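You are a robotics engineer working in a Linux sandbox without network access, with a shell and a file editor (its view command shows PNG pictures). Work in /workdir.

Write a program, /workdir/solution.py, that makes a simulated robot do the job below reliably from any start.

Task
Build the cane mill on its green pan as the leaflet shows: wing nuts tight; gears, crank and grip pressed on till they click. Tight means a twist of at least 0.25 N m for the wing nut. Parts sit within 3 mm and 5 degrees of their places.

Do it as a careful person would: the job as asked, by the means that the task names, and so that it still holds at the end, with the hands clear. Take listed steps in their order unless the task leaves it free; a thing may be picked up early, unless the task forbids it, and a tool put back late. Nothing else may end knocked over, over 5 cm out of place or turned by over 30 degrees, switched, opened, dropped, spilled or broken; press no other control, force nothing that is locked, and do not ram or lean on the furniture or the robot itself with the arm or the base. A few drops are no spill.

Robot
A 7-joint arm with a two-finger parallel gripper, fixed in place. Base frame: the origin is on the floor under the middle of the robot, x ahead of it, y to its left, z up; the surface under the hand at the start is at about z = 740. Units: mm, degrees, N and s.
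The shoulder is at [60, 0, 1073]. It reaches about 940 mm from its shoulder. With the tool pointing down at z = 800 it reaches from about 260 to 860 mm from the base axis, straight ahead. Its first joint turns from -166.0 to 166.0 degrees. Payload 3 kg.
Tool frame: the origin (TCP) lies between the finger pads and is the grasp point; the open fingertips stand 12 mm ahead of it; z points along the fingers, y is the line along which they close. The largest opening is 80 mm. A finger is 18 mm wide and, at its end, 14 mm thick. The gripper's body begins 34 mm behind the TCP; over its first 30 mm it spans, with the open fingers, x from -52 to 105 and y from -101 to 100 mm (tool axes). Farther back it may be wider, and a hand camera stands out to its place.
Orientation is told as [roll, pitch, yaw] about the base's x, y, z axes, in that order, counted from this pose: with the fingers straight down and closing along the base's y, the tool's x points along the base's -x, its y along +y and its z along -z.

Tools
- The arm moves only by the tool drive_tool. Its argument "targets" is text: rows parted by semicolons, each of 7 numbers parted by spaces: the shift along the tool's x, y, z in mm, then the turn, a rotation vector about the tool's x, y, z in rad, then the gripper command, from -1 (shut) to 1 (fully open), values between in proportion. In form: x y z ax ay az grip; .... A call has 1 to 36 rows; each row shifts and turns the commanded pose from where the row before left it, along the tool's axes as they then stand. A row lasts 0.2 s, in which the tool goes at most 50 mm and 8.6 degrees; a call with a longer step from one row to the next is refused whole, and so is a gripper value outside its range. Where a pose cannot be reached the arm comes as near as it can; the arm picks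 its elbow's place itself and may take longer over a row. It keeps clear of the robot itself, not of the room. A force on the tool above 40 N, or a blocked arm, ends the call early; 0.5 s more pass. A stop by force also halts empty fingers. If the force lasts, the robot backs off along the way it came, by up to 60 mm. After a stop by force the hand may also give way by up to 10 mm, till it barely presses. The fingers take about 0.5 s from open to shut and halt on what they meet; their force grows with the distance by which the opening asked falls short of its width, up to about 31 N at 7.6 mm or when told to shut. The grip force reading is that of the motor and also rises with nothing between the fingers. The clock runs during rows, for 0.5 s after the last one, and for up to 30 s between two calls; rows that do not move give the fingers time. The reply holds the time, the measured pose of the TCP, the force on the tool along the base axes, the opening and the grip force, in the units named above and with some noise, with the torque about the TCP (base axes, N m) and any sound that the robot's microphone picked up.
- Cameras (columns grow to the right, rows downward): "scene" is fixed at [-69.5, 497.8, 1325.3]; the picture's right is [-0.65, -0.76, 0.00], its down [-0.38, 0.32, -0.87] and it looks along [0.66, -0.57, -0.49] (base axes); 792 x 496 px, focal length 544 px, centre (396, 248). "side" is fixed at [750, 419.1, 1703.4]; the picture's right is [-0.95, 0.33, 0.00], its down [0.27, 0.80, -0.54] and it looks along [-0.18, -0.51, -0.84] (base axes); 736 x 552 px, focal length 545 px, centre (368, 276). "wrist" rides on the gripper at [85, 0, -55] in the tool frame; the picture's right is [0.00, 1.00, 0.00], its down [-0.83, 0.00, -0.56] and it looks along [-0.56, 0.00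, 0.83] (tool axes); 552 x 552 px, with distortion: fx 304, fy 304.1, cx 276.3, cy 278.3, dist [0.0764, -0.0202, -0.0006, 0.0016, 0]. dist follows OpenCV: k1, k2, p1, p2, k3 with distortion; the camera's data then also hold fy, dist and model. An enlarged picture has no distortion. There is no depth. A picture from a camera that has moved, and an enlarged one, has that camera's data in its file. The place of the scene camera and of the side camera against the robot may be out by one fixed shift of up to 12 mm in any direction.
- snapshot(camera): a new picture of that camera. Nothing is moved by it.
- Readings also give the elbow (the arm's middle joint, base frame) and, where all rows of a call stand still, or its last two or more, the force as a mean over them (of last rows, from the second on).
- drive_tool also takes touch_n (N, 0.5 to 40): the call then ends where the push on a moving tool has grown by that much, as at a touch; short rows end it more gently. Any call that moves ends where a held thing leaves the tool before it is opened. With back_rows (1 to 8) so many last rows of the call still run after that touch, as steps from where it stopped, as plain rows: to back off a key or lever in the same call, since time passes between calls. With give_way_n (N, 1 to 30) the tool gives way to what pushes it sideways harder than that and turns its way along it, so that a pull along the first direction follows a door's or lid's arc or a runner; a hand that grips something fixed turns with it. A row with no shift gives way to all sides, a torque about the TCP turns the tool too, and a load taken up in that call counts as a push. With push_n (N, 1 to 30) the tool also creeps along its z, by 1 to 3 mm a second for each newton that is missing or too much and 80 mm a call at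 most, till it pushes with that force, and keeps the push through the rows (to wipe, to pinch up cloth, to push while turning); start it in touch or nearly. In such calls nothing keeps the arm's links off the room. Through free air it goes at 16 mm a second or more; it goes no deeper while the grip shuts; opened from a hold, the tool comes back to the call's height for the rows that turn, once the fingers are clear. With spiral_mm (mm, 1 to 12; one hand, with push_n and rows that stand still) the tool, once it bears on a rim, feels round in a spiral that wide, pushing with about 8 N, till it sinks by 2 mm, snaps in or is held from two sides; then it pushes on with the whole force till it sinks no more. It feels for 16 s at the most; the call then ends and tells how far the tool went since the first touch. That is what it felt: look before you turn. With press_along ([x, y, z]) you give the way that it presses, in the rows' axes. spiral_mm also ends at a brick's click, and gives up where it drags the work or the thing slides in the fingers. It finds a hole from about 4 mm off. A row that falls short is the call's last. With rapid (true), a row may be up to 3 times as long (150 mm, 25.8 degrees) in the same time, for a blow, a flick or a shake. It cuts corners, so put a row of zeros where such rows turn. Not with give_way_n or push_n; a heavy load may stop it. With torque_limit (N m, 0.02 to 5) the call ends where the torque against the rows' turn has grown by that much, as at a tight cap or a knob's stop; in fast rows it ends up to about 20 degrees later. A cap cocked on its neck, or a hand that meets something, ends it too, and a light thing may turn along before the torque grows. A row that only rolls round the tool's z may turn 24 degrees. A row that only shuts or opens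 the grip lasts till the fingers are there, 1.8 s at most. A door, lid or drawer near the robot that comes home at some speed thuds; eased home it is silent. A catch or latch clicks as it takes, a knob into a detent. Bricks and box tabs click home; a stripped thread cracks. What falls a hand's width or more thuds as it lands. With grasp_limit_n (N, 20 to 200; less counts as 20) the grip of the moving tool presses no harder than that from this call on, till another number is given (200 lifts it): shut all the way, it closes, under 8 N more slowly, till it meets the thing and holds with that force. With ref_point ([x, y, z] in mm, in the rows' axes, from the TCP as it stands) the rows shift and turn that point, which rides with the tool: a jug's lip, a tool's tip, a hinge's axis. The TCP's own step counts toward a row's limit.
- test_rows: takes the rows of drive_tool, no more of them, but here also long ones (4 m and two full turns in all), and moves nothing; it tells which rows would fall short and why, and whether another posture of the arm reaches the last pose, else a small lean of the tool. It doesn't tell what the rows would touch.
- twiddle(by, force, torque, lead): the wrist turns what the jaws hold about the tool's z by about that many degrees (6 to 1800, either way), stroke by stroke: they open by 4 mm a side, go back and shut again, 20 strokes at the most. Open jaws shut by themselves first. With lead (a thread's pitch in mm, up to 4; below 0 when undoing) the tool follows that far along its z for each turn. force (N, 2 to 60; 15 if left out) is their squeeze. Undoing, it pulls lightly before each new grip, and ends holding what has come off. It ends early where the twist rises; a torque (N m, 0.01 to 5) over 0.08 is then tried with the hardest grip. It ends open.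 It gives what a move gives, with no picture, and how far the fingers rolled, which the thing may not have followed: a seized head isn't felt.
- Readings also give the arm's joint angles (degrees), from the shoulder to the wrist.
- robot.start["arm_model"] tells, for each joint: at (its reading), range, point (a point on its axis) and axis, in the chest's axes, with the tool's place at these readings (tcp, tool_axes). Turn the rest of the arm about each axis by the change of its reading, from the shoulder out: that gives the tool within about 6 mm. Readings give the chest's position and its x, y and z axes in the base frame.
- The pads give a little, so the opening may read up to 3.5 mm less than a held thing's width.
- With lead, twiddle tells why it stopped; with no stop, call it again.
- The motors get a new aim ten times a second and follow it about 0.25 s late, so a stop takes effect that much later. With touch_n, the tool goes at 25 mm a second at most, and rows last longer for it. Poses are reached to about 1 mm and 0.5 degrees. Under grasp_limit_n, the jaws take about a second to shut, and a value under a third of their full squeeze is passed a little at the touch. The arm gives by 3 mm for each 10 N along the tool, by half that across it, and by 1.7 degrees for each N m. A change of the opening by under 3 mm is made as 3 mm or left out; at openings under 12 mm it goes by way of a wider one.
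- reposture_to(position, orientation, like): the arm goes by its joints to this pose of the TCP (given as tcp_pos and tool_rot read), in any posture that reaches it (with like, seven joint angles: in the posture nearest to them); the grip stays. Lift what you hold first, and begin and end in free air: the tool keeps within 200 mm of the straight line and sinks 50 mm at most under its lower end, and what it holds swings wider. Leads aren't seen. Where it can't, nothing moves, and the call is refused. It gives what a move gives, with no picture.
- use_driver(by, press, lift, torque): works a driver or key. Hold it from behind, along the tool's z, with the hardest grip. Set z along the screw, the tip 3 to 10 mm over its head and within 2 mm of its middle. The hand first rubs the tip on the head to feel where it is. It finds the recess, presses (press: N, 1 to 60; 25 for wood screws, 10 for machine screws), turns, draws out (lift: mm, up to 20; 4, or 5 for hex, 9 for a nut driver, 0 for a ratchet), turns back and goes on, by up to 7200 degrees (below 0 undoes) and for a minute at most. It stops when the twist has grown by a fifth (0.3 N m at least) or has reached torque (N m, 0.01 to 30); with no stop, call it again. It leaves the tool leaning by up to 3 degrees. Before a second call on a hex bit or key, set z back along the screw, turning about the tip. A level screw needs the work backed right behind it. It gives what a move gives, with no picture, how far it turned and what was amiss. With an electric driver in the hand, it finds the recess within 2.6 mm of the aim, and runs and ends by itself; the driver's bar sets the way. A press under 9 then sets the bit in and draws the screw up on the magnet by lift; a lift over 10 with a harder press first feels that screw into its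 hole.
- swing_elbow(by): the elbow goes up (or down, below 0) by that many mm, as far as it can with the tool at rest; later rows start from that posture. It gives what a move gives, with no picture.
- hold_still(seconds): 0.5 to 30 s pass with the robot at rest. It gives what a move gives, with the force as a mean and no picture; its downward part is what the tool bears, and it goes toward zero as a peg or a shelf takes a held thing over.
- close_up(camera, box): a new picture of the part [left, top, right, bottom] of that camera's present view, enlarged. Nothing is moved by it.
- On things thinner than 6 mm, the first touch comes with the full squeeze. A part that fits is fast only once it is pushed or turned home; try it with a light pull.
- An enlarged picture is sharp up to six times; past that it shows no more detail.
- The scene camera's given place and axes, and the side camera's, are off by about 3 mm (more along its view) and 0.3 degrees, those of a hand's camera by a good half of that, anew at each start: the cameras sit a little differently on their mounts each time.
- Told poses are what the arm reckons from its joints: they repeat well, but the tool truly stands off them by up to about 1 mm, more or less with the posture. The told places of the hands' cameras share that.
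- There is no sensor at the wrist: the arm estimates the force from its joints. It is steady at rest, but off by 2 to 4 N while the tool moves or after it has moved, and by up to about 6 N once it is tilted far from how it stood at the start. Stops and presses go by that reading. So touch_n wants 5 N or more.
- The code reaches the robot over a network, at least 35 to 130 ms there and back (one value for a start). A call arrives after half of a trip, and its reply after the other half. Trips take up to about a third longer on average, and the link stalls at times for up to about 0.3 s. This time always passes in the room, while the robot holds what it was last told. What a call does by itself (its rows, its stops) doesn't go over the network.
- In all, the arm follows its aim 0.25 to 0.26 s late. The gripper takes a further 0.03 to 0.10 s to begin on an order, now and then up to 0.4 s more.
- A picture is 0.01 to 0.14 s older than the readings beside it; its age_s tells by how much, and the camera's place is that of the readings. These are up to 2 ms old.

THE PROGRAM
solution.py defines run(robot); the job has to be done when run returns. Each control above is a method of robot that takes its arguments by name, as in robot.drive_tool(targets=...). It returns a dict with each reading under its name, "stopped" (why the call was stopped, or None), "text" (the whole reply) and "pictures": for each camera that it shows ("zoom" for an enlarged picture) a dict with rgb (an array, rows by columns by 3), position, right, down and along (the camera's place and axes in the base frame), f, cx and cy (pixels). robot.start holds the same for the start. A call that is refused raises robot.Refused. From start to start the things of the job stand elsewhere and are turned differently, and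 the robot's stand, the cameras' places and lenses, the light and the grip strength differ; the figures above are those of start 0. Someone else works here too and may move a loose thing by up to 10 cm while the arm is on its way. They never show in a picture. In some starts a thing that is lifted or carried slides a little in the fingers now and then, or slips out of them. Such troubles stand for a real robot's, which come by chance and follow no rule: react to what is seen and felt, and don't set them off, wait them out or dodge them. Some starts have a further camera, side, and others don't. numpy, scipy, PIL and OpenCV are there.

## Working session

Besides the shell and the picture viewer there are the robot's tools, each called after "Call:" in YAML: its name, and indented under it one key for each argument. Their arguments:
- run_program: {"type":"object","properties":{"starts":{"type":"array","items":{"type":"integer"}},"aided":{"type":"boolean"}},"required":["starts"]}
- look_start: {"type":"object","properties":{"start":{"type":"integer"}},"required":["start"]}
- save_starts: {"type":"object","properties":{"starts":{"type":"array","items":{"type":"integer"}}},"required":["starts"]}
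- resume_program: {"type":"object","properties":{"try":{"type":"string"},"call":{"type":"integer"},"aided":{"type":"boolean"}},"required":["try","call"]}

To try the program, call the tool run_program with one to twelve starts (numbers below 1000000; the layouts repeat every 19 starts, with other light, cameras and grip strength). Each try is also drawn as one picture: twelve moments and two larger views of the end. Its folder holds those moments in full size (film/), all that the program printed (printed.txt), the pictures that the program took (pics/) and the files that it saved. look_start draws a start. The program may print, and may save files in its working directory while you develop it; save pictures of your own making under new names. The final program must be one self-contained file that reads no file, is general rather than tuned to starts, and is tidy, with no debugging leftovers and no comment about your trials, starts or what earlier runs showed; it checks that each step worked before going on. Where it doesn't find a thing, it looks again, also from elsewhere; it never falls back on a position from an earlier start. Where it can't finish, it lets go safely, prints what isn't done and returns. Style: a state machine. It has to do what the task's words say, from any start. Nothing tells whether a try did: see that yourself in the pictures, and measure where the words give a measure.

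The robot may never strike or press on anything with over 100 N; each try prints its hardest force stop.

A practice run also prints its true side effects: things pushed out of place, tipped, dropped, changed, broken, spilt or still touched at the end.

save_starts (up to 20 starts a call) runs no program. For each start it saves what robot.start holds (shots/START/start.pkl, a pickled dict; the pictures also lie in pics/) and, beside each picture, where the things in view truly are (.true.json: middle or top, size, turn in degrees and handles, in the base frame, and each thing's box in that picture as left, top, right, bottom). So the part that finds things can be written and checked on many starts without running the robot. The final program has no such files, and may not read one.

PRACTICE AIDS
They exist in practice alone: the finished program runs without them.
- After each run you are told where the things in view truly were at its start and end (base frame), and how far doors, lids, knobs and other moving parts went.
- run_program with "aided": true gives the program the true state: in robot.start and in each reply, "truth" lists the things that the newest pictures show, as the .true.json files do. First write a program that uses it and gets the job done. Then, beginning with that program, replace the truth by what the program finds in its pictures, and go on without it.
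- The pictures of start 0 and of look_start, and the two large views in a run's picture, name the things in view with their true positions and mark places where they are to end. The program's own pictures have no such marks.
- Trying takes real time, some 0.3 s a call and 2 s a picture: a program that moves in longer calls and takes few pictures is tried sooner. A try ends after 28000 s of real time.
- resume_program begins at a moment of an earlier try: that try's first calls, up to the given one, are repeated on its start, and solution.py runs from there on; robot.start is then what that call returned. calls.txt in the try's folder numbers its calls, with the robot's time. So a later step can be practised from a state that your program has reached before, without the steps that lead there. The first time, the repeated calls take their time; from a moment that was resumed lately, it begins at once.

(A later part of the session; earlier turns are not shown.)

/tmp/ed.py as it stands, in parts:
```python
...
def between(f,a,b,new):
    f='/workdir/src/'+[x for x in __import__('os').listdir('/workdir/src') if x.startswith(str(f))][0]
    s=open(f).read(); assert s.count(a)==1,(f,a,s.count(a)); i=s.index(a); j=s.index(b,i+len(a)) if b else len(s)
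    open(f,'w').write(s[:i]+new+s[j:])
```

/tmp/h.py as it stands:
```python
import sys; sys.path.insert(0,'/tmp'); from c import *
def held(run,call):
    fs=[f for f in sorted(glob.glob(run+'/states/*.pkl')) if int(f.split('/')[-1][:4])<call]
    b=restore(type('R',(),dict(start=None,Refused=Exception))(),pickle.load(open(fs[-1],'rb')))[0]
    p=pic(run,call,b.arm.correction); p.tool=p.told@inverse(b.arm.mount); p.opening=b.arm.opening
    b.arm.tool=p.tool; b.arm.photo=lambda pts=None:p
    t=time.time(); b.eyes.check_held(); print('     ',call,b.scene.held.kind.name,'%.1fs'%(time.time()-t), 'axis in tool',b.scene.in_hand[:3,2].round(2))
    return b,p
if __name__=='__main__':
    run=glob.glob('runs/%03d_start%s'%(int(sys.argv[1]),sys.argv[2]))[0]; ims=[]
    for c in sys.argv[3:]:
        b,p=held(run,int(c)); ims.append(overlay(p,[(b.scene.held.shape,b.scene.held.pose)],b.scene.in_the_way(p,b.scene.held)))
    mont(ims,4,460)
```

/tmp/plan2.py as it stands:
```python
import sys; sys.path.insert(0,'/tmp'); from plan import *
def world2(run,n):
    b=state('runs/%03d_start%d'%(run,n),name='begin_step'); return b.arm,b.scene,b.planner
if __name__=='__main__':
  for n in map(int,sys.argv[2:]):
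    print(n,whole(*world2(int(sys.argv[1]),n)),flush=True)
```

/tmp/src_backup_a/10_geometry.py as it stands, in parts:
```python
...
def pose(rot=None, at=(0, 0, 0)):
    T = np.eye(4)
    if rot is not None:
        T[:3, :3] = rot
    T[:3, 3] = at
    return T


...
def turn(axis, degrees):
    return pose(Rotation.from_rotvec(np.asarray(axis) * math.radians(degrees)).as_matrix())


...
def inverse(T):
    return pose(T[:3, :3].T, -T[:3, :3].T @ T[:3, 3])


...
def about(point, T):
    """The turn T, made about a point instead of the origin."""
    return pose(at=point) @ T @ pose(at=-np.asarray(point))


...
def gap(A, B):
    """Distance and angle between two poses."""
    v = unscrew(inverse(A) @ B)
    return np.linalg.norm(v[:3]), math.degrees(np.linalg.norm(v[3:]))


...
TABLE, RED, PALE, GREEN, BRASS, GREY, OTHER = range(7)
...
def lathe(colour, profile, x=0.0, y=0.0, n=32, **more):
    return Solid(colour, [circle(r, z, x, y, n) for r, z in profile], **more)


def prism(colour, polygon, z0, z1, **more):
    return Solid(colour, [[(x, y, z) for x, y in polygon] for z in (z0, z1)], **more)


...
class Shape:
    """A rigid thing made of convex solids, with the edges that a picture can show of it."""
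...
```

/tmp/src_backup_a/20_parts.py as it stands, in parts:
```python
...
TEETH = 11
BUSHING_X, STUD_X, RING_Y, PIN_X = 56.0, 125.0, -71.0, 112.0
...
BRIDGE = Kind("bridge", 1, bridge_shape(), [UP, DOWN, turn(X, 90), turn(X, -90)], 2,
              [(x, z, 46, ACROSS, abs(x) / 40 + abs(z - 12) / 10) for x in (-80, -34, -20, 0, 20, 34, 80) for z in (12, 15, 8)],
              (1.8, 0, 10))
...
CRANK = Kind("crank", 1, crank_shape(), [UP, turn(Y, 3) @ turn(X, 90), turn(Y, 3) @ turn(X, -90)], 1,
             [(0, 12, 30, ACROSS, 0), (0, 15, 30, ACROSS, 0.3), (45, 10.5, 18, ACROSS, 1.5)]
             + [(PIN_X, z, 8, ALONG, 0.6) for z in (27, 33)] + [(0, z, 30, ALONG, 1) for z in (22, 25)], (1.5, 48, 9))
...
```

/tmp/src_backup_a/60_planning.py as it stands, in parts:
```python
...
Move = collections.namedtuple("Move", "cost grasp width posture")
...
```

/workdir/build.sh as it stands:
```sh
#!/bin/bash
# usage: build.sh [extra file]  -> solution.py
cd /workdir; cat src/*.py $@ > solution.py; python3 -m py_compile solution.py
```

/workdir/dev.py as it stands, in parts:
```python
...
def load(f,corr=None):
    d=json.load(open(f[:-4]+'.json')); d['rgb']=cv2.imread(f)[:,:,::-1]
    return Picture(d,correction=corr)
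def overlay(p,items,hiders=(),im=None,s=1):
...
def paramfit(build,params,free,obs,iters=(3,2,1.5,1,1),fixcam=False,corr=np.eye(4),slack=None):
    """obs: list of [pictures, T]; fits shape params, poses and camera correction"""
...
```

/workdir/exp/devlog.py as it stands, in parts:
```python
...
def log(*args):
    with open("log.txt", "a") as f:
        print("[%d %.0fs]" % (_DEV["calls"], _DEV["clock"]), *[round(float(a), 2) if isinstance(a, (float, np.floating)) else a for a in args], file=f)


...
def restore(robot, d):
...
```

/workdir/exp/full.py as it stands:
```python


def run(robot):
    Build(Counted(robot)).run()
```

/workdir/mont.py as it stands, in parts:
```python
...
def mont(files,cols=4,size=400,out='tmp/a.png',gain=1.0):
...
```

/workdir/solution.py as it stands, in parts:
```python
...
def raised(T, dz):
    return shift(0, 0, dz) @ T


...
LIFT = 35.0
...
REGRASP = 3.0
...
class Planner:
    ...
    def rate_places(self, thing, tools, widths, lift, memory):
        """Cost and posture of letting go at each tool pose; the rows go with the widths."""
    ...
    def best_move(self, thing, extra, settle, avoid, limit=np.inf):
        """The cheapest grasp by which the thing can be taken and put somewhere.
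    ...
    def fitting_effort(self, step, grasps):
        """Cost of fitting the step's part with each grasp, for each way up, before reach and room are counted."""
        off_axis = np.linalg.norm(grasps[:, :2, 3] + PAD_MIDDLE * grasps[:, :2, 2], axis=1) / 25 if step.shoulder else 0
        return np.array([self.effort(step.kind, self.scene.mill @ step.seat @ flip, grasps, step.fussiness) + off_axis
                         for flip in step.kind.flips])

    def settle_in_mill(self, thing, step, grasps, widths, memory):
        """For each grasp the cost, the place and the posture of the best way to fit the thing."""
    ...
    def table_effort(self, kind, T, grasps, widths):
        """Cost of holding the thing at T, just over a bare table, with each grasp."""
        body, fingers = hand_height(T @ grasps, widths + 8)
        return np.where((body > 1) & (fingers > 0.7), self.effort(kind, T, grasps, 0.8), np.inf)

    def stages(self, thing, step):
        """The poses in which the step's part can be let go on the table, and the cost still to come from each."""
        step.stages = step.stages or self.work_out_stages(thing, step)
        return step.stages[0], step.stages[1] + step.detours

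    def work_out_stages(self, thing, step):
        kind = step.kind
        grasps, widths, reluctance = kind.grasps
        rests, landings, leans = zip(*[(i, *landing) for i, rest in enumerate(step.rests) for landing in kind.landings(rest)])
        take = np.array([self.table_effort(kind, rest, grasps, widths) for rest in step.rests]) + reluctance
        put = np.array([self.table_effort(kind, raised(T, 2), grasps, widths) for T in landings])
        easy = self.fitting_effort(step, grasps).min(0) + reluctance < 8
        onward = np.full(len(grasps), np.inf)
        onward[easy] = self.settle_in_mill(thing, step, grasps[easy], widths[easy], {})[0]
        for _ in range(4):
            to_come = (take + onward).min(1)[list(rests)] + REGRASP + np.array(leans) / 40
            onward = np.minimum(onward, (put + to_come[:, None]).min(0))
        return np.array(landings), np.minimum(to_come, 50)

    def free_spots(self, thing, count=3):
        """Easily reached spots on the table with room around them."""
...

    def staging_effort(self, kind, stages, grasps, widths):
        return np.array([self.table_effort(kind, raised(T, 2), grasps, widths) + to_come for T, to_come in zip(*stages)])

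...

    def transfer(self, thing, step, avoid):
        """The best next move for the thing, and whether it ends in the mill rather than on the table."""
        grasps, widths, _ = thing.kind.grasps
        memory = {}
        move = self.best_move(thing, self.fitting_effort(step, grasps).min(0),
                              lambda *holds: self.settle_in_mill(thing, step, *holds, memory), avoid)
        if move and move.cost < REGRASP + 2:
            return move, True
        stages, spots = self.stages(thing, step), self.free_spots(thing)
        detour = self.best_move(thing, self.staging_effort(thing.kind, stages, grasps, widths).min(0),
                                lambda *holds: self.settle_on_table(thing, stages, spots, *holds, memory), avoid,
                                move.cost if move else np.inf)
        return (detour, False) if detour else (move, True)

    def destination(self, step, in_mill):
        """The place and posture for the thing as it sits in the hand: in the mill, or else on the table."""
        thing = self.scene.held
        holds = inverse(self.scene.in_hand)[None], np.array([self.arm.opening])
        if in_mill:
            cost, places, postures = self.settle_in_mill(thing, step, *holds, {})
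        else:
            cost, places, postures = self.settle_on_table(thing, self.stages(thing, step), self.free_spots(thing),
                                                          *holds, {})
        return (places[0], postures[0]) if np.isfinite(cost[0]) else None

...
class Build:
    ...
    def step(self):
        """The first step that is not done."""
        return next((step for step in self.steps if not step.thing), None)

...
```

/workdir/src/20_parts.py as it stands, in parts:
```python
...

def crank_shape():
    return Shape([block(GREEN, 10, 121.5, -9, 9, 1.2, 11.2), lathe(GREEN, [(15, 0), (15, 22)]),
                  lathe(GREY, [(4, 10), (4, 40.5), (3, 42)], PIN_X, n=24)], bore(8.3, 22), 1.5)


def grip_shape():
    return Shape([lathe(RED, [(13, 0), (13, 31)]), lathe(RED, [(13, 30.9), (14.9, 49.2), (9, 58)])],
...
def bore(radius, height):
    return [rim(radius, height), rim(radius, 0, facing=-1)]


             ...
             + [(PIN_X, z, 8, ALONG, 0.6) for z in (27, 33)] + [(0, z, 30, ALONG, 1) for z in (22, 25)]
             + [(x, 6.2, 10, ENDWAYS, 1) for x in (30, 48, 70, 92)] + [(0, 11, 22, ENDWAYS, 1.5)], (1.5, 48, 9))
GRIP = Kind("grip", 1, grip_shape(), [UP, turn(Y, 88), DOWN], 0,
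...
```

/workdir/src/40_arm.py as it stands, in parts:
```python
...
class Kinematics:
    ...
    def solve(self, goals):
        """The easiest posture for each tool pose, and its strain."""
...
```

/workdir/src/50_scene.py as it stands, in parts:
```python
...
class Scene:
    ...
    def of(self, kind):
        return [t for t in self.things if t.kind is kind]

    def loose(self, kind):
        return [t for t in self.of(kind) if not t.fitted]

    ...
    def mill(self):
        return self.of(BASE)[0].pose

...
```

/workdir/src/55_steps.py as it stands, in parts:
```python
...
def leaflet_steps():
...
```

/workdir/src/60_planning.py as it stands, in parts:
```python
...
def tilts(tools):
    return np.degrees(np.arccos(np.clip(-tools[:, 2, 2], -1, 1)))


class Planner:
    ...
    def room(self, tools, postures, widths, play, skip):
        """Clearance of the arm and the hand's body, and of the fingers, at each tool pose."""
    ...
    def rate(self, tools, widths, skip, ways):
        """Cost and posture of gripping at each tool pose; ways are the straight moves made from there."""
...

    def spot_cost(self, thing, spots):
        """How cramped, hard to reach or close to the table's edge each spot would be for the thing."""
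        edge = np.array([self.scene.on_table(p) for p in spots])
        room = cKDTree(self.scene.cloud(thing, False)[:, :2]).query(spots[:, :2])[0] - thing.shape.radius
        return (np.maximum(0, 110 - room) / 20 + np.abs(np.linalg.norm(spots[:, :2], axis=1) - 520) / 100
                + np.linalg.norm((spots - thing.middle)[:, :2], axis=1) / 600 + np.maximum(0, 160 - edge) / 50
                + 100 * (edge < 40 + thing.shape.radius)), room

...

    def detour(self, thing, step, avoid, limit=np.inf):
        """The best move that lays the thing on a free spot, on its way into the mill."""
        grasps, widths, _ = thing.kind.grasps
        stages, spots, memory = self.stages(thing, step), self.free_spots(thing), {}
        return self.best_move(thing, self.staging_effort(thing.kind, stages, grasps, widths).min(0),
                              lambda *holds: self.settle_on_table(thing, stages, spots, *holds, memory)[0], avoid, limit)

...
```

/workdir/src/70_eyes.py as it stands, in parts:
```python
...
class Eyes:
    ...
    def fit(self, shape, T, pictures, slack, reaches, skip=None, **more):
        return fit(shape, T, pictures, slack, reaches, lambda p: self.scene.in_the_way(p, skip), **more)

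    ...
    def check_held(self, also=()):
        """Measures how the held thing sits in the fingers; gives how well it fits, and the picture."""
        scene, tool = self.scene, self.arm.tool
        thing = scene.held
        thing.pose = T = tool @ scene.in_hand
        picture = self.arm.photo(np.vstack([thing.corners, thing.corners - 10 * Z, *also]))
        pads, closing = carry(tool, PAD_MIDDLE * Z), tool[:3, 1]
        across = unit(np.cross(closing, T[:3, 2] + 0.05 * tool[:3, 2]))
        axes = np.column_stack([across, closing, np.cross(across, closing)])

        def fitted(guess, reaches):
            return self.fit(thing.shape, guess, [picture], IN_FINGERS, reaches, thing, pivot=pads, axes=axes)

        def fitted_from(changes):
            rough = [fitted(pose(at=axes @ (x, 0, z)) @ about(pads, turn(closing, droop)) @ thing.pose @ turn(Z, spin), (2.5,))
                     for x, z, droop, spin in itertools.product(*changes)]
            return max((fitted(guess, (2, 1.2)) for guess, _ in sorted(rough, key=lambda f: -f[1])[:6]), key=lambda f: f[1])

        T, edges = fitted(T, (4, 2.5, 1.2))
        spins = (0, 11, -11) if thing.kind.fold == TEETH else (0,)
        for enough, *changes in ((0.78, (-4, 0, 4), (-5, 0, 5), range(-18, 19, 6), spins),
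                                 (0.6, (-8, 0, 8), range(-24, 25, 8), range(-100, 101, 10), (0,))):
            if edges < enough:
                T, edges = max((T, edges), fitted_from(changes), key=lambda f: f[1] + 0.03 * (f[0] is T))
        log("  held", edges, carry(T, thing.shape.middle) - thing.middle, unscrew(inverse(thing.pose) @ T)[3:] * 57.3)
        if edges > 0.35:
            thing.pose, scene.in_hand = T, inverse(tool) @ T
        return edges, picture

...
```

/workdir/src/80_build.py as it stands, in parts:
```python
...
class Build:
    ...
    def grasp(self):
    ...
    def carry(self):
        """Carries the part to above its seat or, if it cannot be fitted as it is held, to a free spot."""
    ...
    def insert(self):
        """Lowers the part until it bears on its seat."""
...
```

View /workdir/tmp/a.png

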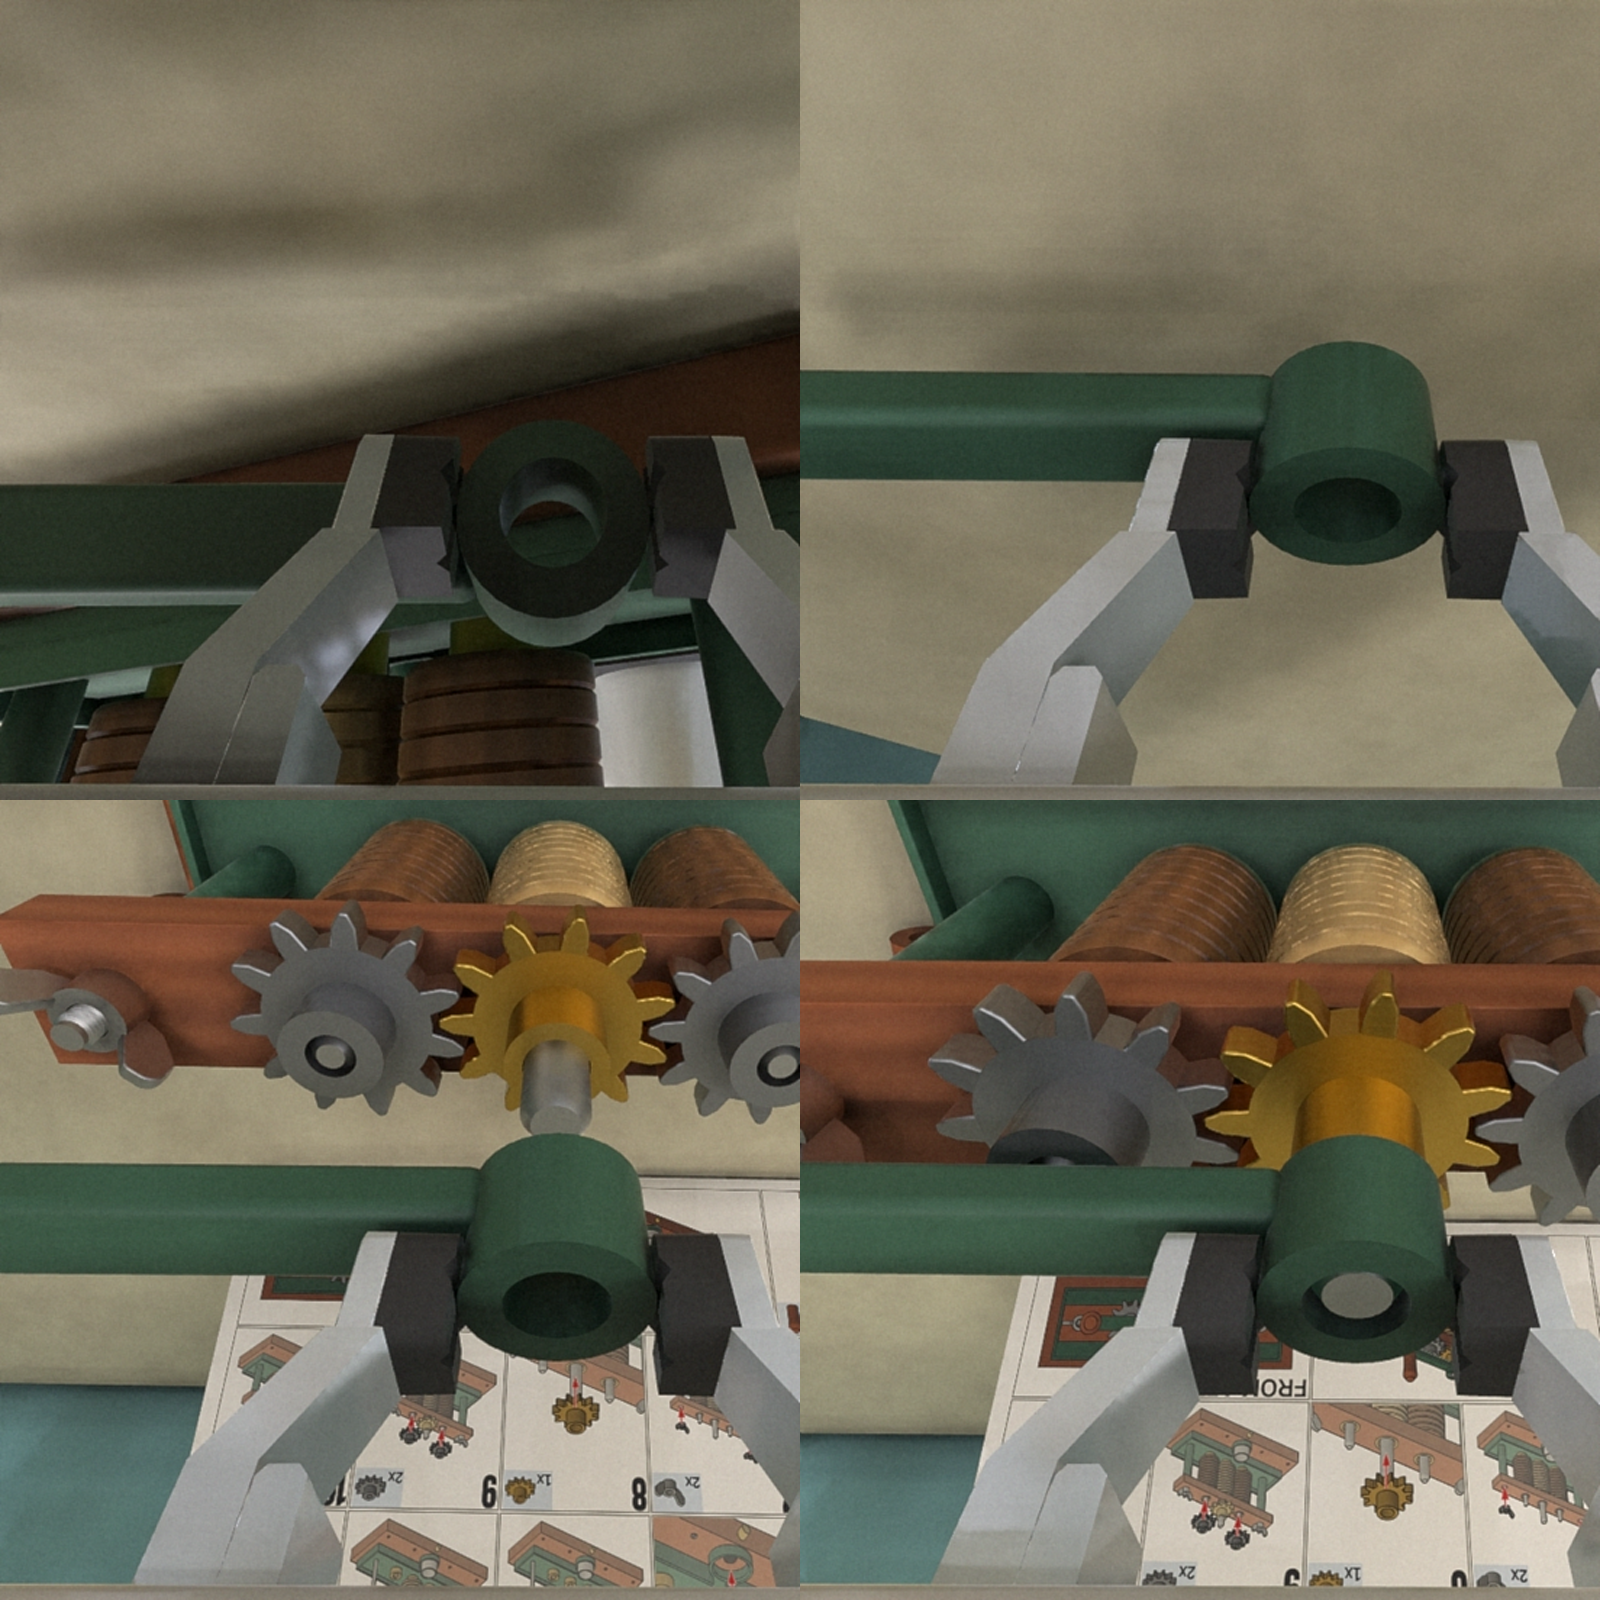

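```bash
cd /workdir && cat > /tmp/t.py <<'E'
import sys; sys.path.insert(0,'/tmp'); from c import *
def build(w=9,z0=1.2,z1=11.2,r=2,L=121.5,R=15,H=22,b=8.3):
    sec=[(y+r*math.cos(a),z+r*math.sin(a)) for k,(y,z) in enumerate(((w-r,z1-r),(r-w,z1-r),(r-w,z0+r),(w-r,z0+r))) for a in np.radians(90*k+np.array([0,30,60,90]))]
    return Shape([prism(GREEN,sec,10,L,place=turn(Z,90)@turn(X,90)), lathe(GREEN, [(R, 0), (R, H)]),
                  lathe(GREY, [(4, 10), (4, 40.5), (3, 42)], PIN_X, n=24)], bore(b, H), 1.5)
run='runs/020_start2'; obs=[]
for call in (627,632,637,641,647,651,656,660,665,673):
    fs=[f for f in sorted(glob.glob(run+'/states/*.pkl')) if int(f.split('/')[-1][:4])>=call]
    b=restore(type('R',(),dict(start=None,Refused=Exception))(),pickle.load(open(fs[0],'rb')))[0]
    p=pic(run,call,b.arm.correction); th=b.scene.of(CRANK)[0]
    T=th.pose
    if call in (637,641,656,660,665): T=p.told@inverse(b.arm.mount)@(b.scene.in_hand)
    obs.append([[p],T])
par=dict(w=9,z0=1.2,z1=11.2,r=2,L=121.5,R=15,H=22,b=8.3)
for free in (['w','z0','z1','r'],['w','z0','z1','r','L']):
    q,o,_=paramfit(build,par,free,obs,iters=(2,1.5,1,1,1),fixcam=True,corr=b.arm.correction,slack=(2,2,2,1.5,1.5,1.5))
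    print({k:round(v,2) for k,v in q.items()})
    s=build(**q)
    print([round(fit(s,T,p,(1,1,1,1,1,1),(1.5,1.2))[1],2) for p,T in o],[round(fit(CRANK.shape,T,p,(1,1,1,1,1,1),(1.5,1.2))[1],2) for p,T in o])
mont([overlay(p[0],[(s,T)]) for p,T in o],5,380)
E
python3 /tmp/t.py
```

```text
{'w': np.float64(8.94), 'z0': np.float64(0.0), 'z1': np.float64(11.92), 'r': np.float64(2.64), 'L': 121.5, 'R': 15, 'H': 22, 'b': 8.3}
[0.81, 0.86, 0.82, 0.84, 0.82, 0.9, 0.87, 0.86, 0.85, 0.86] [0.55, 0.71, 0.7, 0.7, 0.77, 0.72, 0.65, 0.68, 0.64, 0.87]
{'w': np.float64(8.96), 'z0': np.float64(-0.04), 'z1': np.float64(11.88), 'r': np.float64(2.68), 'L': np.float64(122.45), 'R': 15, 'H': 22, 'b': 8.3}
[0.83, 0.88, 0.82, 0.84, 0.83, 0.92, 0.87, 0.86, 0.85, 0.87] [0.56, 0.71, 0.7, 0.69, 0.79, 0.72, 0.65, 0.68, 0.64, 0.87]
```

View /workdir/tmp/a.png

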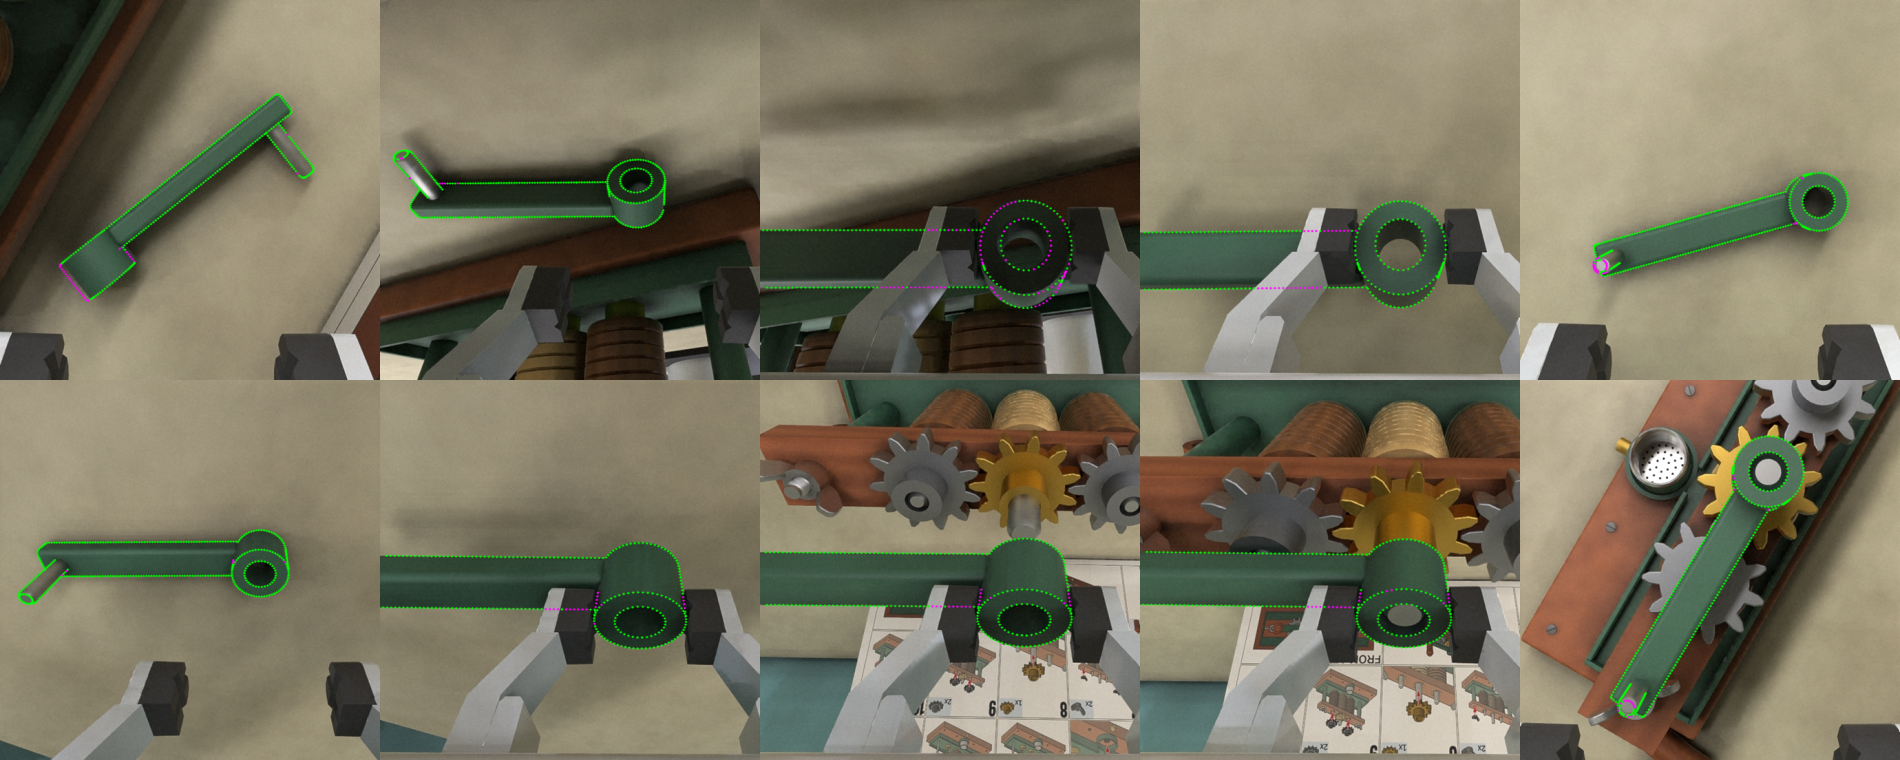

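```bash
cd /workdir && cat > /tmp/e1.py <<'E'
import sys; sys.path.insert(0,'/tmp'); from ed import *
between(20,"def crank_shape():","                  lathe(GREY, [(4, 10)",'''def crank_shape():
    section = [(y + 2.7 * math.cos(a), z + 2.7 * math.sin(a))
               for k, (y, z) in enumerate(((6.3, 9.3), (-6.3, 9.3), (-6.3, 2.7), (6.3, 2.7)))
               for a in np.radians(90 * k + np.arange(0, 91, 30))]
    return Shape([prism(GREEN, section, 10, 122.3, place=turn(Z, 90) @ turn(X, 90)), lathe(GREEN, [(15, 0), (15, 22)]),
''')
sub(20,"(x, 6.2, 10, ENDWAYS, 1)","(x, 6, 12, ENDWAYS, 1)")
between(70,"        def fitted_from(changes):","        log(\"  held\"",'''        def fitted_near(T, changes):
            rough = [fitted(pose(at=axes @ (x, 0, z)) @ about(pads, turn(closing, droop)) @ T @ turn(Z, spin), (2.5,))
                     for x, z, droop, spin in itertools.product(*changes)]
            return [fitted(guess, (2, 1.2)) for guess, _ in sorted(rough, key=lambda f: -f[1])[:6]]

        def merit(found):
            return found[1] - 0.001 * gap(found[0], thing.pose)[1] - 0.001 * np.linalg.norm(carry(found[0] @ inverse(thing.pose), pads) - pads)

        T, edges = fitted(T, (4, 2.5, 1.2))
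        spins = (0, 11, -11) if thing.kind.fold == TEETH else (0,)
        for enough, *changes in ((0.8, (-4, 0, 4), (-5, 0, 5), range(-18, 19, 6), spins),
                                 (0.66, (-8, 0, 8), range(-24, 25, 8), range(-100, 101, 10), (0,)),
                                 (0.8, (-2, 0, 2), (-2, 0, 2), range(-6, 7, 3), (0,))):
            if edges < enough:
                found = max(fitted_near(T, changes), key=merit)
                T, edges = found if merit(found) > merit((T, edges)) + 0.02 else (T, edges)
''')
E
python3 /tmp/e1.py;  python3 /tmp/h.py 20 2 139 144 147 152 202 205 656 660 | grep -v "^  held" ; python3 /tmp/h.py 20 2 139 144 147 152 656 | grep "held"
```

```text
      139 side roller 0.4s axis in tool [ 0.69  0.   -0.72]
      144 side roller 0.9s axis in tool [ 0.53 -0.   -0.85]
      147 side roller 0.5s axis in tool [ 0.53  0.   -0.85]
      152 side roller 1.0s axis in tool [ 0.52  0.   -0.85]
      202 side roller 0.8s axis in tool [-0.44 -0.   -0.9 ]
      205 side roller 0.8s axis in tool [-0.42  0.   -0.91]
      656 crank 0.0s axis in tool [-0. -0. -1.]
      660 crank 0.0s axis in tool [ 0. -0. -1.]
  held 0.86 [ -3.11   2.18 -18.  ] [ -4.46 -15.76   0.62]
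  held 0.85 [-17.15   1.44   1.81] [ -7.24 -24.31   0.36]
  held 0.87 [-0.19 -0.28 -2.22] [-1.85 -6.74  0.35]
  held 0.88 [-0.94 -0.95 -1.3 ] [-2.27 -8.08  1.01]
  held 0.92 [-1.44 -0.37 -0.22] [-0.21  0.09 -0.25]
```

```bash
cd /workdir && cat > /tmp/e1.py <<'E'
import sys; sys.path.insert(0,'/tmp'); from ed import *
between(60,"    def stages(self","    def spot_cost",'''    def stages(self, thing, step):
        """The poses in which the step's part can be let go on the table, each with the cost still to come
        and the tool pose of the next take."""
        kind = step.kind
        grasps, widths, reluctance = kind.grasps
        rests, landings, leans = zip(*[(i, T, lean) for i, rest in enumerate(step.rests)
                                       for outcome, T, lean in kind.landings if outcome is rest])
        take = np.array([self.table_effort(kind, rest, grasps, widths) for rest in step.rests]) + reluctance
        put = np.array([self.table_effort(kind, raised(T, 2), grasps, widths) for T in landings])
        easy = self.fitting_effort(step, grasps).min(0) + reluctance < 8
        onward = np.full(len(grasps), np.inf)
        onward[easy] = self.settle_in_mill(thing, step, grasps[easy], widths[easy], {})[0]
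        for _ in range(4):
            to_come = (take + onward).min(1)[list(rests)] + REGRASP + np.array(leans) / 40
            onward = np.minimum(onward, (put + to_come[:, None]).min(0))
        takes = np.array(step.rests) @ grasps[(take + onward).argmin(1)]
        return np.array(landings), np.minimum(to_come, 50), takes[list(rests)]

''')
between(60,"    def staging_effort(","    def detour(",'''    def staging_effort(self, thing, step, grasps, widths):
        """Cost of going by each of the step's stages with each grasp, before reach and room are counted."""
        step.stages = step.stages or self.stages(thing, step)
        return np.array([self.table_effort(thing.kind, raised(T, 2), grasps, widths) + to_come + step.detours
                         for T, to_come, _ in zip(*step.stages)])

    def settle_on_table(self, thing, step, spots, grasps, widths, memory):
        """For each grasp the cost, the place and the posture of the best way to lay the thing down."""
        efforts, rows = self.staging_effort(thing, step, grasps, widths), np.arange(len(grasps))
        landings, _, takes = (column[efforts.argmin(0), None] for column in step.stages)
        turns = np.array([pose(at=spot) @ turn(Z, yaw) for spot in spots for yaw in range(0, 360, 45)])
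        places = turns @ landings
        cost, postures = self.rate_places(thing, raised(places, 3) @ grasps[:, None], widths, LIFT, memory)
        cost += np.minimum(self.rate_places(thing, raised(turns @ takes, 3), 0 * widths + 30, LIFT, memory)[0], 3)
        cost += np.repeat(np.arange(len(spots)), 8) * 0.3
        best = cost.argmin(1)
        return cost[rows, best] + efforts.min(0), places[rows, best], postures[rows, best]

''')
between(60,"        stages, spots, memory = self.stages","    def transfer(",'''        spots, memory = self.free_spots(thing), {}
        return self.best_move(thing, self.staging_effort(thing, step, grasps, widths).min(0),
                              lambda *holds: self.settle_on_table(thing, step, spots, *holds, memory)[0], avoid, limit)

''')
sub(60,"""self.settle_on_table(thing, self.stages(thing, step), self.free_spots(thing),
                                                          *holds, {})""","""self.settle_on_table(thing, step, self.free_spots(thing), *holds, {})""")
E
python3 /tmp/e1.py; (python3 /tmp/plan2.py 19 10 14 1 4 > /tmp/o1.txt 2>&1 &  python3 /tmp/plan2.py 19 11 12 9 15 17 > /tmp/o2.txt 2>&1; wait); cat /tmp/o1.txt /tmp/o2.txt; ./build.sh exp/devlog.py exp/full.py; python3 -m pyflakes solution.py 2>/dev/null | head
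```

```text
10 EARLY grip 8.5(2,2,w29)>; 16s; drive roller NOMOVE0; side roller 11.2(23,23,w54)>3.7(45,45,w12); wing nut NOMOVE0; steel gear 7.5(52,53,w26)>0.0(0,0,w26); crank 7.9(30,30,w30)>1.0(0,0,w30); grip 4.7(43,45,w29) 40s
14 EARLY grip 15.8(45,45,w58)>; 4s; drive roller 4.5(45,45,w16); side roller 4.5(30,60,w12); bridge 4.3(15,15,w46); crank 8.0(3,45,w30)>1.0(0,0,w30); grip 4.8(43,45,w29) 18s
1 2s; bridge 6.7(7,8,w46); wing nut 4.9(15,15,w48); crank 6.5(45,45,w30); grip 4.7(43,45,w29) 11s
4 3s; bridge 6.7(7,8,w46); grip 4.8(43,45,w29) 12s
11 EARLY bridge HAUL(tilt 32, closing z -0.21, slew 25, at [38.  1. 25.], span 61, by [-30. -52.   0.] 15s)>; EARLY crank HAUL(tilt 37, closing z 0.05, slew 15, at [111.   7.  31.], span 31, by None 2s)2.7(38,38,w8)>; 33s; bridge 7.8(15,15,w46); crank 8.5(30,30,w30)>1.0(0,0,w30); grip 4.9(43,45,w29) 44s
12 2s; side roller 11.1(15,15,w54)>3.9(45,45,w12); sleeve NOMOVE0; bridge 6.6(7,8,w46); crank 7.8(15,30,w30)>1.0(0,0,w30); grip 8.5(17,17,w29)>4.9(43,45,w29) 23s
9 2s; side roller 9.0(15,15,w54)>3.7(45,45,w12); bridge 6.8(8,8,w46); crank 11.7(34,54,w22)>1.0(0,0,w30); grip 7.9(2,2,w29)>4.5(43,45,w29) 24s
15 2s; bridge 7.0(0,0,w46); wing nut 4.3(22,23,w48); crank 8.3(30,30,w30)>1.0(0,0,w30); grip 6.3(20,68,w29)>0.0(0,0,w29) 12s
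17 3s; side roller 7.2(22,75,w12); side roller 10.9(23,23,w54)>3.7(45,45,w12); bridge 6.5(15,15,w46); crank 7.8(15,30,w30)>1.0(0,0,w30); grip 9.0(25,24,w29)>4.7(43,45,w29) 27s
```

```bash
cd /workdir && cat > /tmp/t.py <<'E'
import sys; sys.path.insert(0,'/tmp'); from plan2 import *
arm,sc,pl=world2(19,1); steps=leaflet_steps()
for st in steps:
    if st.kind is BRIDGE: break
    l=sc.loose(st.kind); l[0].pose=sc.mill@st.seat; l[0].fitted=True
th=sc.loose(BRIDGE)[0]; g,w,rel=BRIDGE.grasps
m,_=pl.transfer(th,st,[]); print(m.cost,m.grasp.round(2))
i=np.flatnonzero((tilts(g)<1)&(np.abs(g[:,0,3]-37)<1))
tools=sc.mill@st.seat@g[i]; q,s=arm.kinematics.solve(tools)
print(g[i,:3,3],g[i,0,0],s,pl.room(tools,q,w[i],8,th),pl.rate(th.pose@g[i],w[i],th,TAKING)[0])
E
python3 /tmp/t.py
```

```text
6.671039530856947 [[ 0.99 -0.   -0.13 80.39]
 [-0.   -1.    0.   -0.  ]
 [-0.13  0.   -0.99 18.97]
 [ 0.    0.    0.    1.  ]]
[[37.  0. 15.]
 [37.  0. 15.]
 [37.  0. 19.]
 [37.  0. 19.]
 [37.  0. 11.]
 [37.  0. 11.]] [-1.  1. -1.  1. -1.  1.] [0. 0. 0. 0. 0. 0.] (array([2.7, 0. , 6.7, 0. , 0. , 0. ]), array([5.71, 5.71, 9.71, 9.71, 1.74, 1.74])) [0.32 0.32 0.   0.    inf  inf]
```

```bash
cd /workdir && cat > /tmp/e1.py <<'E'
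import sys; sys.path.insert(0,'/tmp'); from ed import *
between(60,"        for first in range(0, len(order), 130):","    def fitting_effort",'''        for first in range(0, len(order), 130):
            batch = order[first:first + 130]
            batch = batch[least[batch] + 0.3 < limit]
            if not len(batch):
                break
            take, postures = self.rate(thing.pose @ grasps[batch], widths[batch], thing, TAKING)
            for some in np.array_split(np.argsort(least[batch] + take), 6):
                some = some[least[batch[some]] + take[some] + 0.3 < limit]
                if len(some):
                    i = batch[some]
                    total = least[i] - extra[i] + take[some] + settle(grasps[i], widths[i])
                    k = total.argmin()
                    if total[k] < limit:
                        limit = total[k]
                        best = Move(limit, grasps[i[k]], postures[some[k]], widths[i[k]], widths[i[k]])
        return best

''')
E
python3 /tmp/e1.py; (python3 /tmp/plan2.py 19 10 14 1 4 > /tmp/o1.txt 2>&1 &  python3 /tmp/plan2.py 19 11 12 9 15 17 > /tmp/o2.txt 2>&1; wait); cat /tmp/o1.txt /tmp/o2.txt | sed 's/grip 4\.[0-9](43,45,w29)//; s/bridge 4\.[0-9]([0-9,]*w46)//'; ./build.sh exp/devlog.py exp/full.py
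```

```text
10 EARLY grip 8.5(2,2,w29)>; 15s; drive roller NOMOVE0; side roller 11.2(23,23,w54)>3.7(45,45,w12); wing nut NOMOVE0; steel gear 7.5(52,53,w26)>0.0(0,0,w26); crank 7.9(30,30,w30)>1.0(0,0,w30);  38s
14 EARLY grip 15.8(45,45,w58)>; 3s; drive roller 4.5(45,45,w16); side roller 4.5(30,60,w12); ; crank 8.0(3,45,w30)>1.0(0,0,w30);  19s
1 2s; wing nut 4.9(15,15,w48); crank 6.5(45,45,w30);  11s
4 2s;  12s
11 EARLY bridge HAUL(tilt 32, closing z -0.21, slew 25, at [38.  1. 25.], span 61, by [-30. -52.   0.] 14s)>; EARLY crank HAUL(tilt 37, closing z 0.05, slew 15, at [111.   7.  31.], span 31, by None 2s)2.7(38,38,w8)>; 32s; bridge 7.8(15,15,w46); crank 8.5(30,30,w30)>1.0(0,0,w30);  42s
12 2s; side roller 11.1(15,15,w54)>3.9(45,45,w12); sleeve NOMOVE0; crank 7.8(15,30,w30)>1.0(0,0,w30); grip 8.5(17,17,w29)>4.9(43,45,w29) 21s
9 2s; side roller 9.0(15,15,w54)>3.7(45,45,w12); crank 11.7(34,54,w22)>1.0(0,0,w30); grip 7.9(2,2,w29)>4.5(43,45,w29) 24s
15 2s; ; wing nut 4.3(22,23,w48); crank 8.3(30,30,w30)>1.0(0,0,w30); grip 6.4(35,53,w26) 12s
17 3s; side roller 7.2(22,75,w12); side roller 10.9(23,23,w54)>3.7(45,45,w12); crank 7.8(15,30,w30)>1.0(0,0,w30); grip 9.0(25,24,w29)>4.7(43,45,w29) 26s
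```

Call:
run_program:
  starts: [11,10,14]
  aided: true

```text
start 11: the program ran to its end; ended at 213 s after 124 calls; force stops 0; side effects: none; picture: runs/022_start11/film.png
truly, at the start (base frame, mm): side roller middle [548.0, 320.0, 810.0], turned 111.0 degrees; side roller middle [898.0, 317.0, 810.0], turned -171.0 degrees; drive roller middle [532.0, -32.0, 822.0], turned 85.0 degrees; spacer sleeve middle [725.0, 346.0, 796.0], turned -94.0 degrees; spacer sleeve middle [719.0, 266.0, 796.0], turned -94.0 degrees; mill bridge middle [829.0, -430.0, 750.0], turned 87.0 degrees; juice strainer middle [580.0, 204.0, 756.0], turned -6.0 degrees; wing nut middle [634.0, 186.0, 751.0], turned -97.0 degrees; wing nut middle [563.0, 98.0, 751.0], turned -117.0 degrees; brass gear middle [506.0, -134.0, 754.0], turned -178.0 degrees; steel gear middle [699.0, -322.0, 752.0], turned -165.0 degrees; steel gear middle [513.0, -460.0, 752.0], turned 139.0 degrees; mill crank middle [868.0, -106.0, 752.0], turned 71.0 degrees; crank grip middle [620.0, -488.0, 754.0], turned -101.0 degrees
truly, at the end (base frame, mm): side roller middle [548.0, 320.0, 810.0], turned 111.0 degrees; side roller middle [898.0, 317.0, 810.0], turned -171.0 degrees; drive roller middle [532.0, -32.0, 822.0], turned 85.0 degrees; spacer sleeve middle [725.0, 346.0, 796.0], turned -94.0 degrees; spacer sleeve middle [719.0, 266.0, 796.0], turned -94.0 degrees; mill bridge middle [866.0, -424.0, 750.0], turned 100.0 degrees; juice strainer middle [580.0, 204.0, 756.0], turned -6.0 degrees; wing nut middle [634.0, 186.0, 751.0], turned -97.0 degrees; wing nut middle [563.0, 98.0, 751.0], turned -117.0 degrees; brass gear middle [507.0, -132.0, 754.0], turned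 -179.0 degrees; steel gear middle [699.0, -322.0, 752.0], turned -165.0 degrees; steel gear middle [513.0, -460.0, 752.0], turned 139.0 degrees; mill crank middle [493.0, -236.0, 752.0], turned 138.0 degrees; crank grip middle [620.0, -488.0, 754.0], turned -101.0 degrees
Not done: strainer, drive roller, side roller, side roller, sleeve, sleeve, bridge, wing nut, wing nut, brass gear, steel gear, steel gear, crank, grip

start 10: the program ran to its end; ended at 1097 s after 764 calls; force stops 1, the hardest at 40 N; side effects: none; picture: runs/022_start10/film.png
truly, at the start (base frame, mm): side roller middle [817.0, 267.0, 810.0], turned 162.0 degrees; side roller middle [847.0, 404.0, 767.0], turned 92.0 degrees; drive roller middle [800.0, 13.0, 822.0], turned -107.0 degrees; spacer sleeve middle [541.0, 414.0, 796.0], turned -67.0 degrees; spacer sleeve middle [572.0, 340.0, 796.0], turned -67.0 degrees; mill bridge middle [754.0, -339.0, 750.0], turned -87.0 degrees; juice strainer middle [780.0, 181.0, 756.0], turned -86.0 degrees; wing nut middle [656.0, 264.0, 751.0], turned 4.0 degrees; wing nut middle [805.0, 103.0, 751.0], turned 52.0 degrees; brass gear middle [483.0, -288.0, 754.0], turned -105.0 degrees; steel gear middle [596.0, -412.0, 752.0], turned -94.0 degrees; steel gear middle [872.0, -339.0, 752.0], turned 77.0 degrees; mill crank middle [464.0, 10.0, 752.0], turned -165.0 degrees; crank grip middle [833.0, -122.0, 754.0], turned -43.0 degrees
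truly, at the end (base frame, mm): side roller middle [682.0, 56.0, 852.0], turned 2.0 degrees; side roller middle [682.0, -56.0, 852.0], turned 164.0 degrees; drive roller middle [682.0, -1.0, 865.0], turned 79.0 degrees; spacer sleeve middle [682.0, -125.0, 828.0], turned 175.0 degrees; spacer sleeve middle [682.0, 125.0, 828.0], turned -153.0 degrees; mill bridge middle [683.0, 0.0, 886.0], turned 90.0 degrees; juice strainer middle [610.0, 0.0, 786.0], turned -169.0 degrees; wing nut middle [682.0, -125.0, 907.0], turned -134.0 degrees; wing nut middle [682.0, 125.0, 907.0], turned 48.0 degrees; brass gear middle [683.0, -1.0, 911.0], turned 8.0 degrees; steel gear middle [683.0, 56.0, 910.0], turned 8.0 degrees; steel gear middle [682.0, -55.0, 910.0], turned 135.0 degrees; mill crank middle [682.0, -55.0, 946.0], turned -90.0 degrees; crank grip middle [682.0, -112.0, 966.0], turned -111.0 degrees
Done.

start 14: the program ran to its end; ended at 1039 s after 746 calls; force stops 0; side effects: none; picture: runs/022_start14/film.png
truly, at the start (base frame, mm): side roller middle [718.0, 429.0, 767.0], turned 175.0 degrees; side roller middle [848.0, 217.0, 810.0], turned 19.0 degrees; drive roller middle [562.0, 126.0, 767.0], turned 82.0 degrees; spacer sleeve middle [554.0, 323.0, 796.0], turned -104.0 degrees; spacer sleeve middle [535.0, 245.0, 796.0], turned -104.0 degrees; mill bridge middle [704.0, -519.0, 750.0], turned -92.0 degrees; juice strainer middle [743.0, -54.0, 756.0], turned -6.0 degrees; wing nut middle [486.0, 16.0, 751.0], turned -79.0 degrees; wing nut middle [472.0, 125.0, 751.0], turned -77.0 degrees; brass gear middle [396.0, -362.0, 754.0], turned -25.0 degrees; steel gear middle [780.0, -136.0, 752.0], turned 99.0 degrees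; steel gear middle [566.0, -504.0, 752.0], turned 110.0 degrees; mill crank middle [461.0, -103.0, 752.0], turned -98.0 degrees; crank grip middle [828.0, -439.0, 754.0], turned 89.0 degrees
truly, at the end (base frame, mm): side roller middle [632.0, -44.0, 852.0], turned -161.0 degrees; side roller middle [632.0, -156.0, 852.0], turned 134.0 degrees; drive roller middle [632.0, -100.0, 865.0], turned 24.0 degrees; spacer sleeve middle [632.0, -225.0, 828.0], turned 44.0 degrees; spacer sleeve middle [632.0, 25.0, 828.0], turned -20.0 degrees; mill bridge middle [632.0, -100.0, 886.0], turned -90.0 degrees; juice strainer middle [560.0, -100.0, 786.0], turned 146.0 degrees; wing nut middle [632.0, 25.0, 907.0], turned 54.0 degrees; wing nut middle [632.0, -225.0, 907.0], turned 53.0 degrees; brass gear middle [633.0, -101.0, 911.0], turned 8.0 degrees; steel gear middle [632.0, -156.0, 910.0], turned 9.0 degrees; steel gear middle [633.0, -44.0, 910.0], turned 44.0 degrees; mill crank middle [632.0, -155.0, 947.0], turned -90.0 degrees; crank grip middle [632.0, -212.0, 967.0], turned 79.0 degrees
Done.
```

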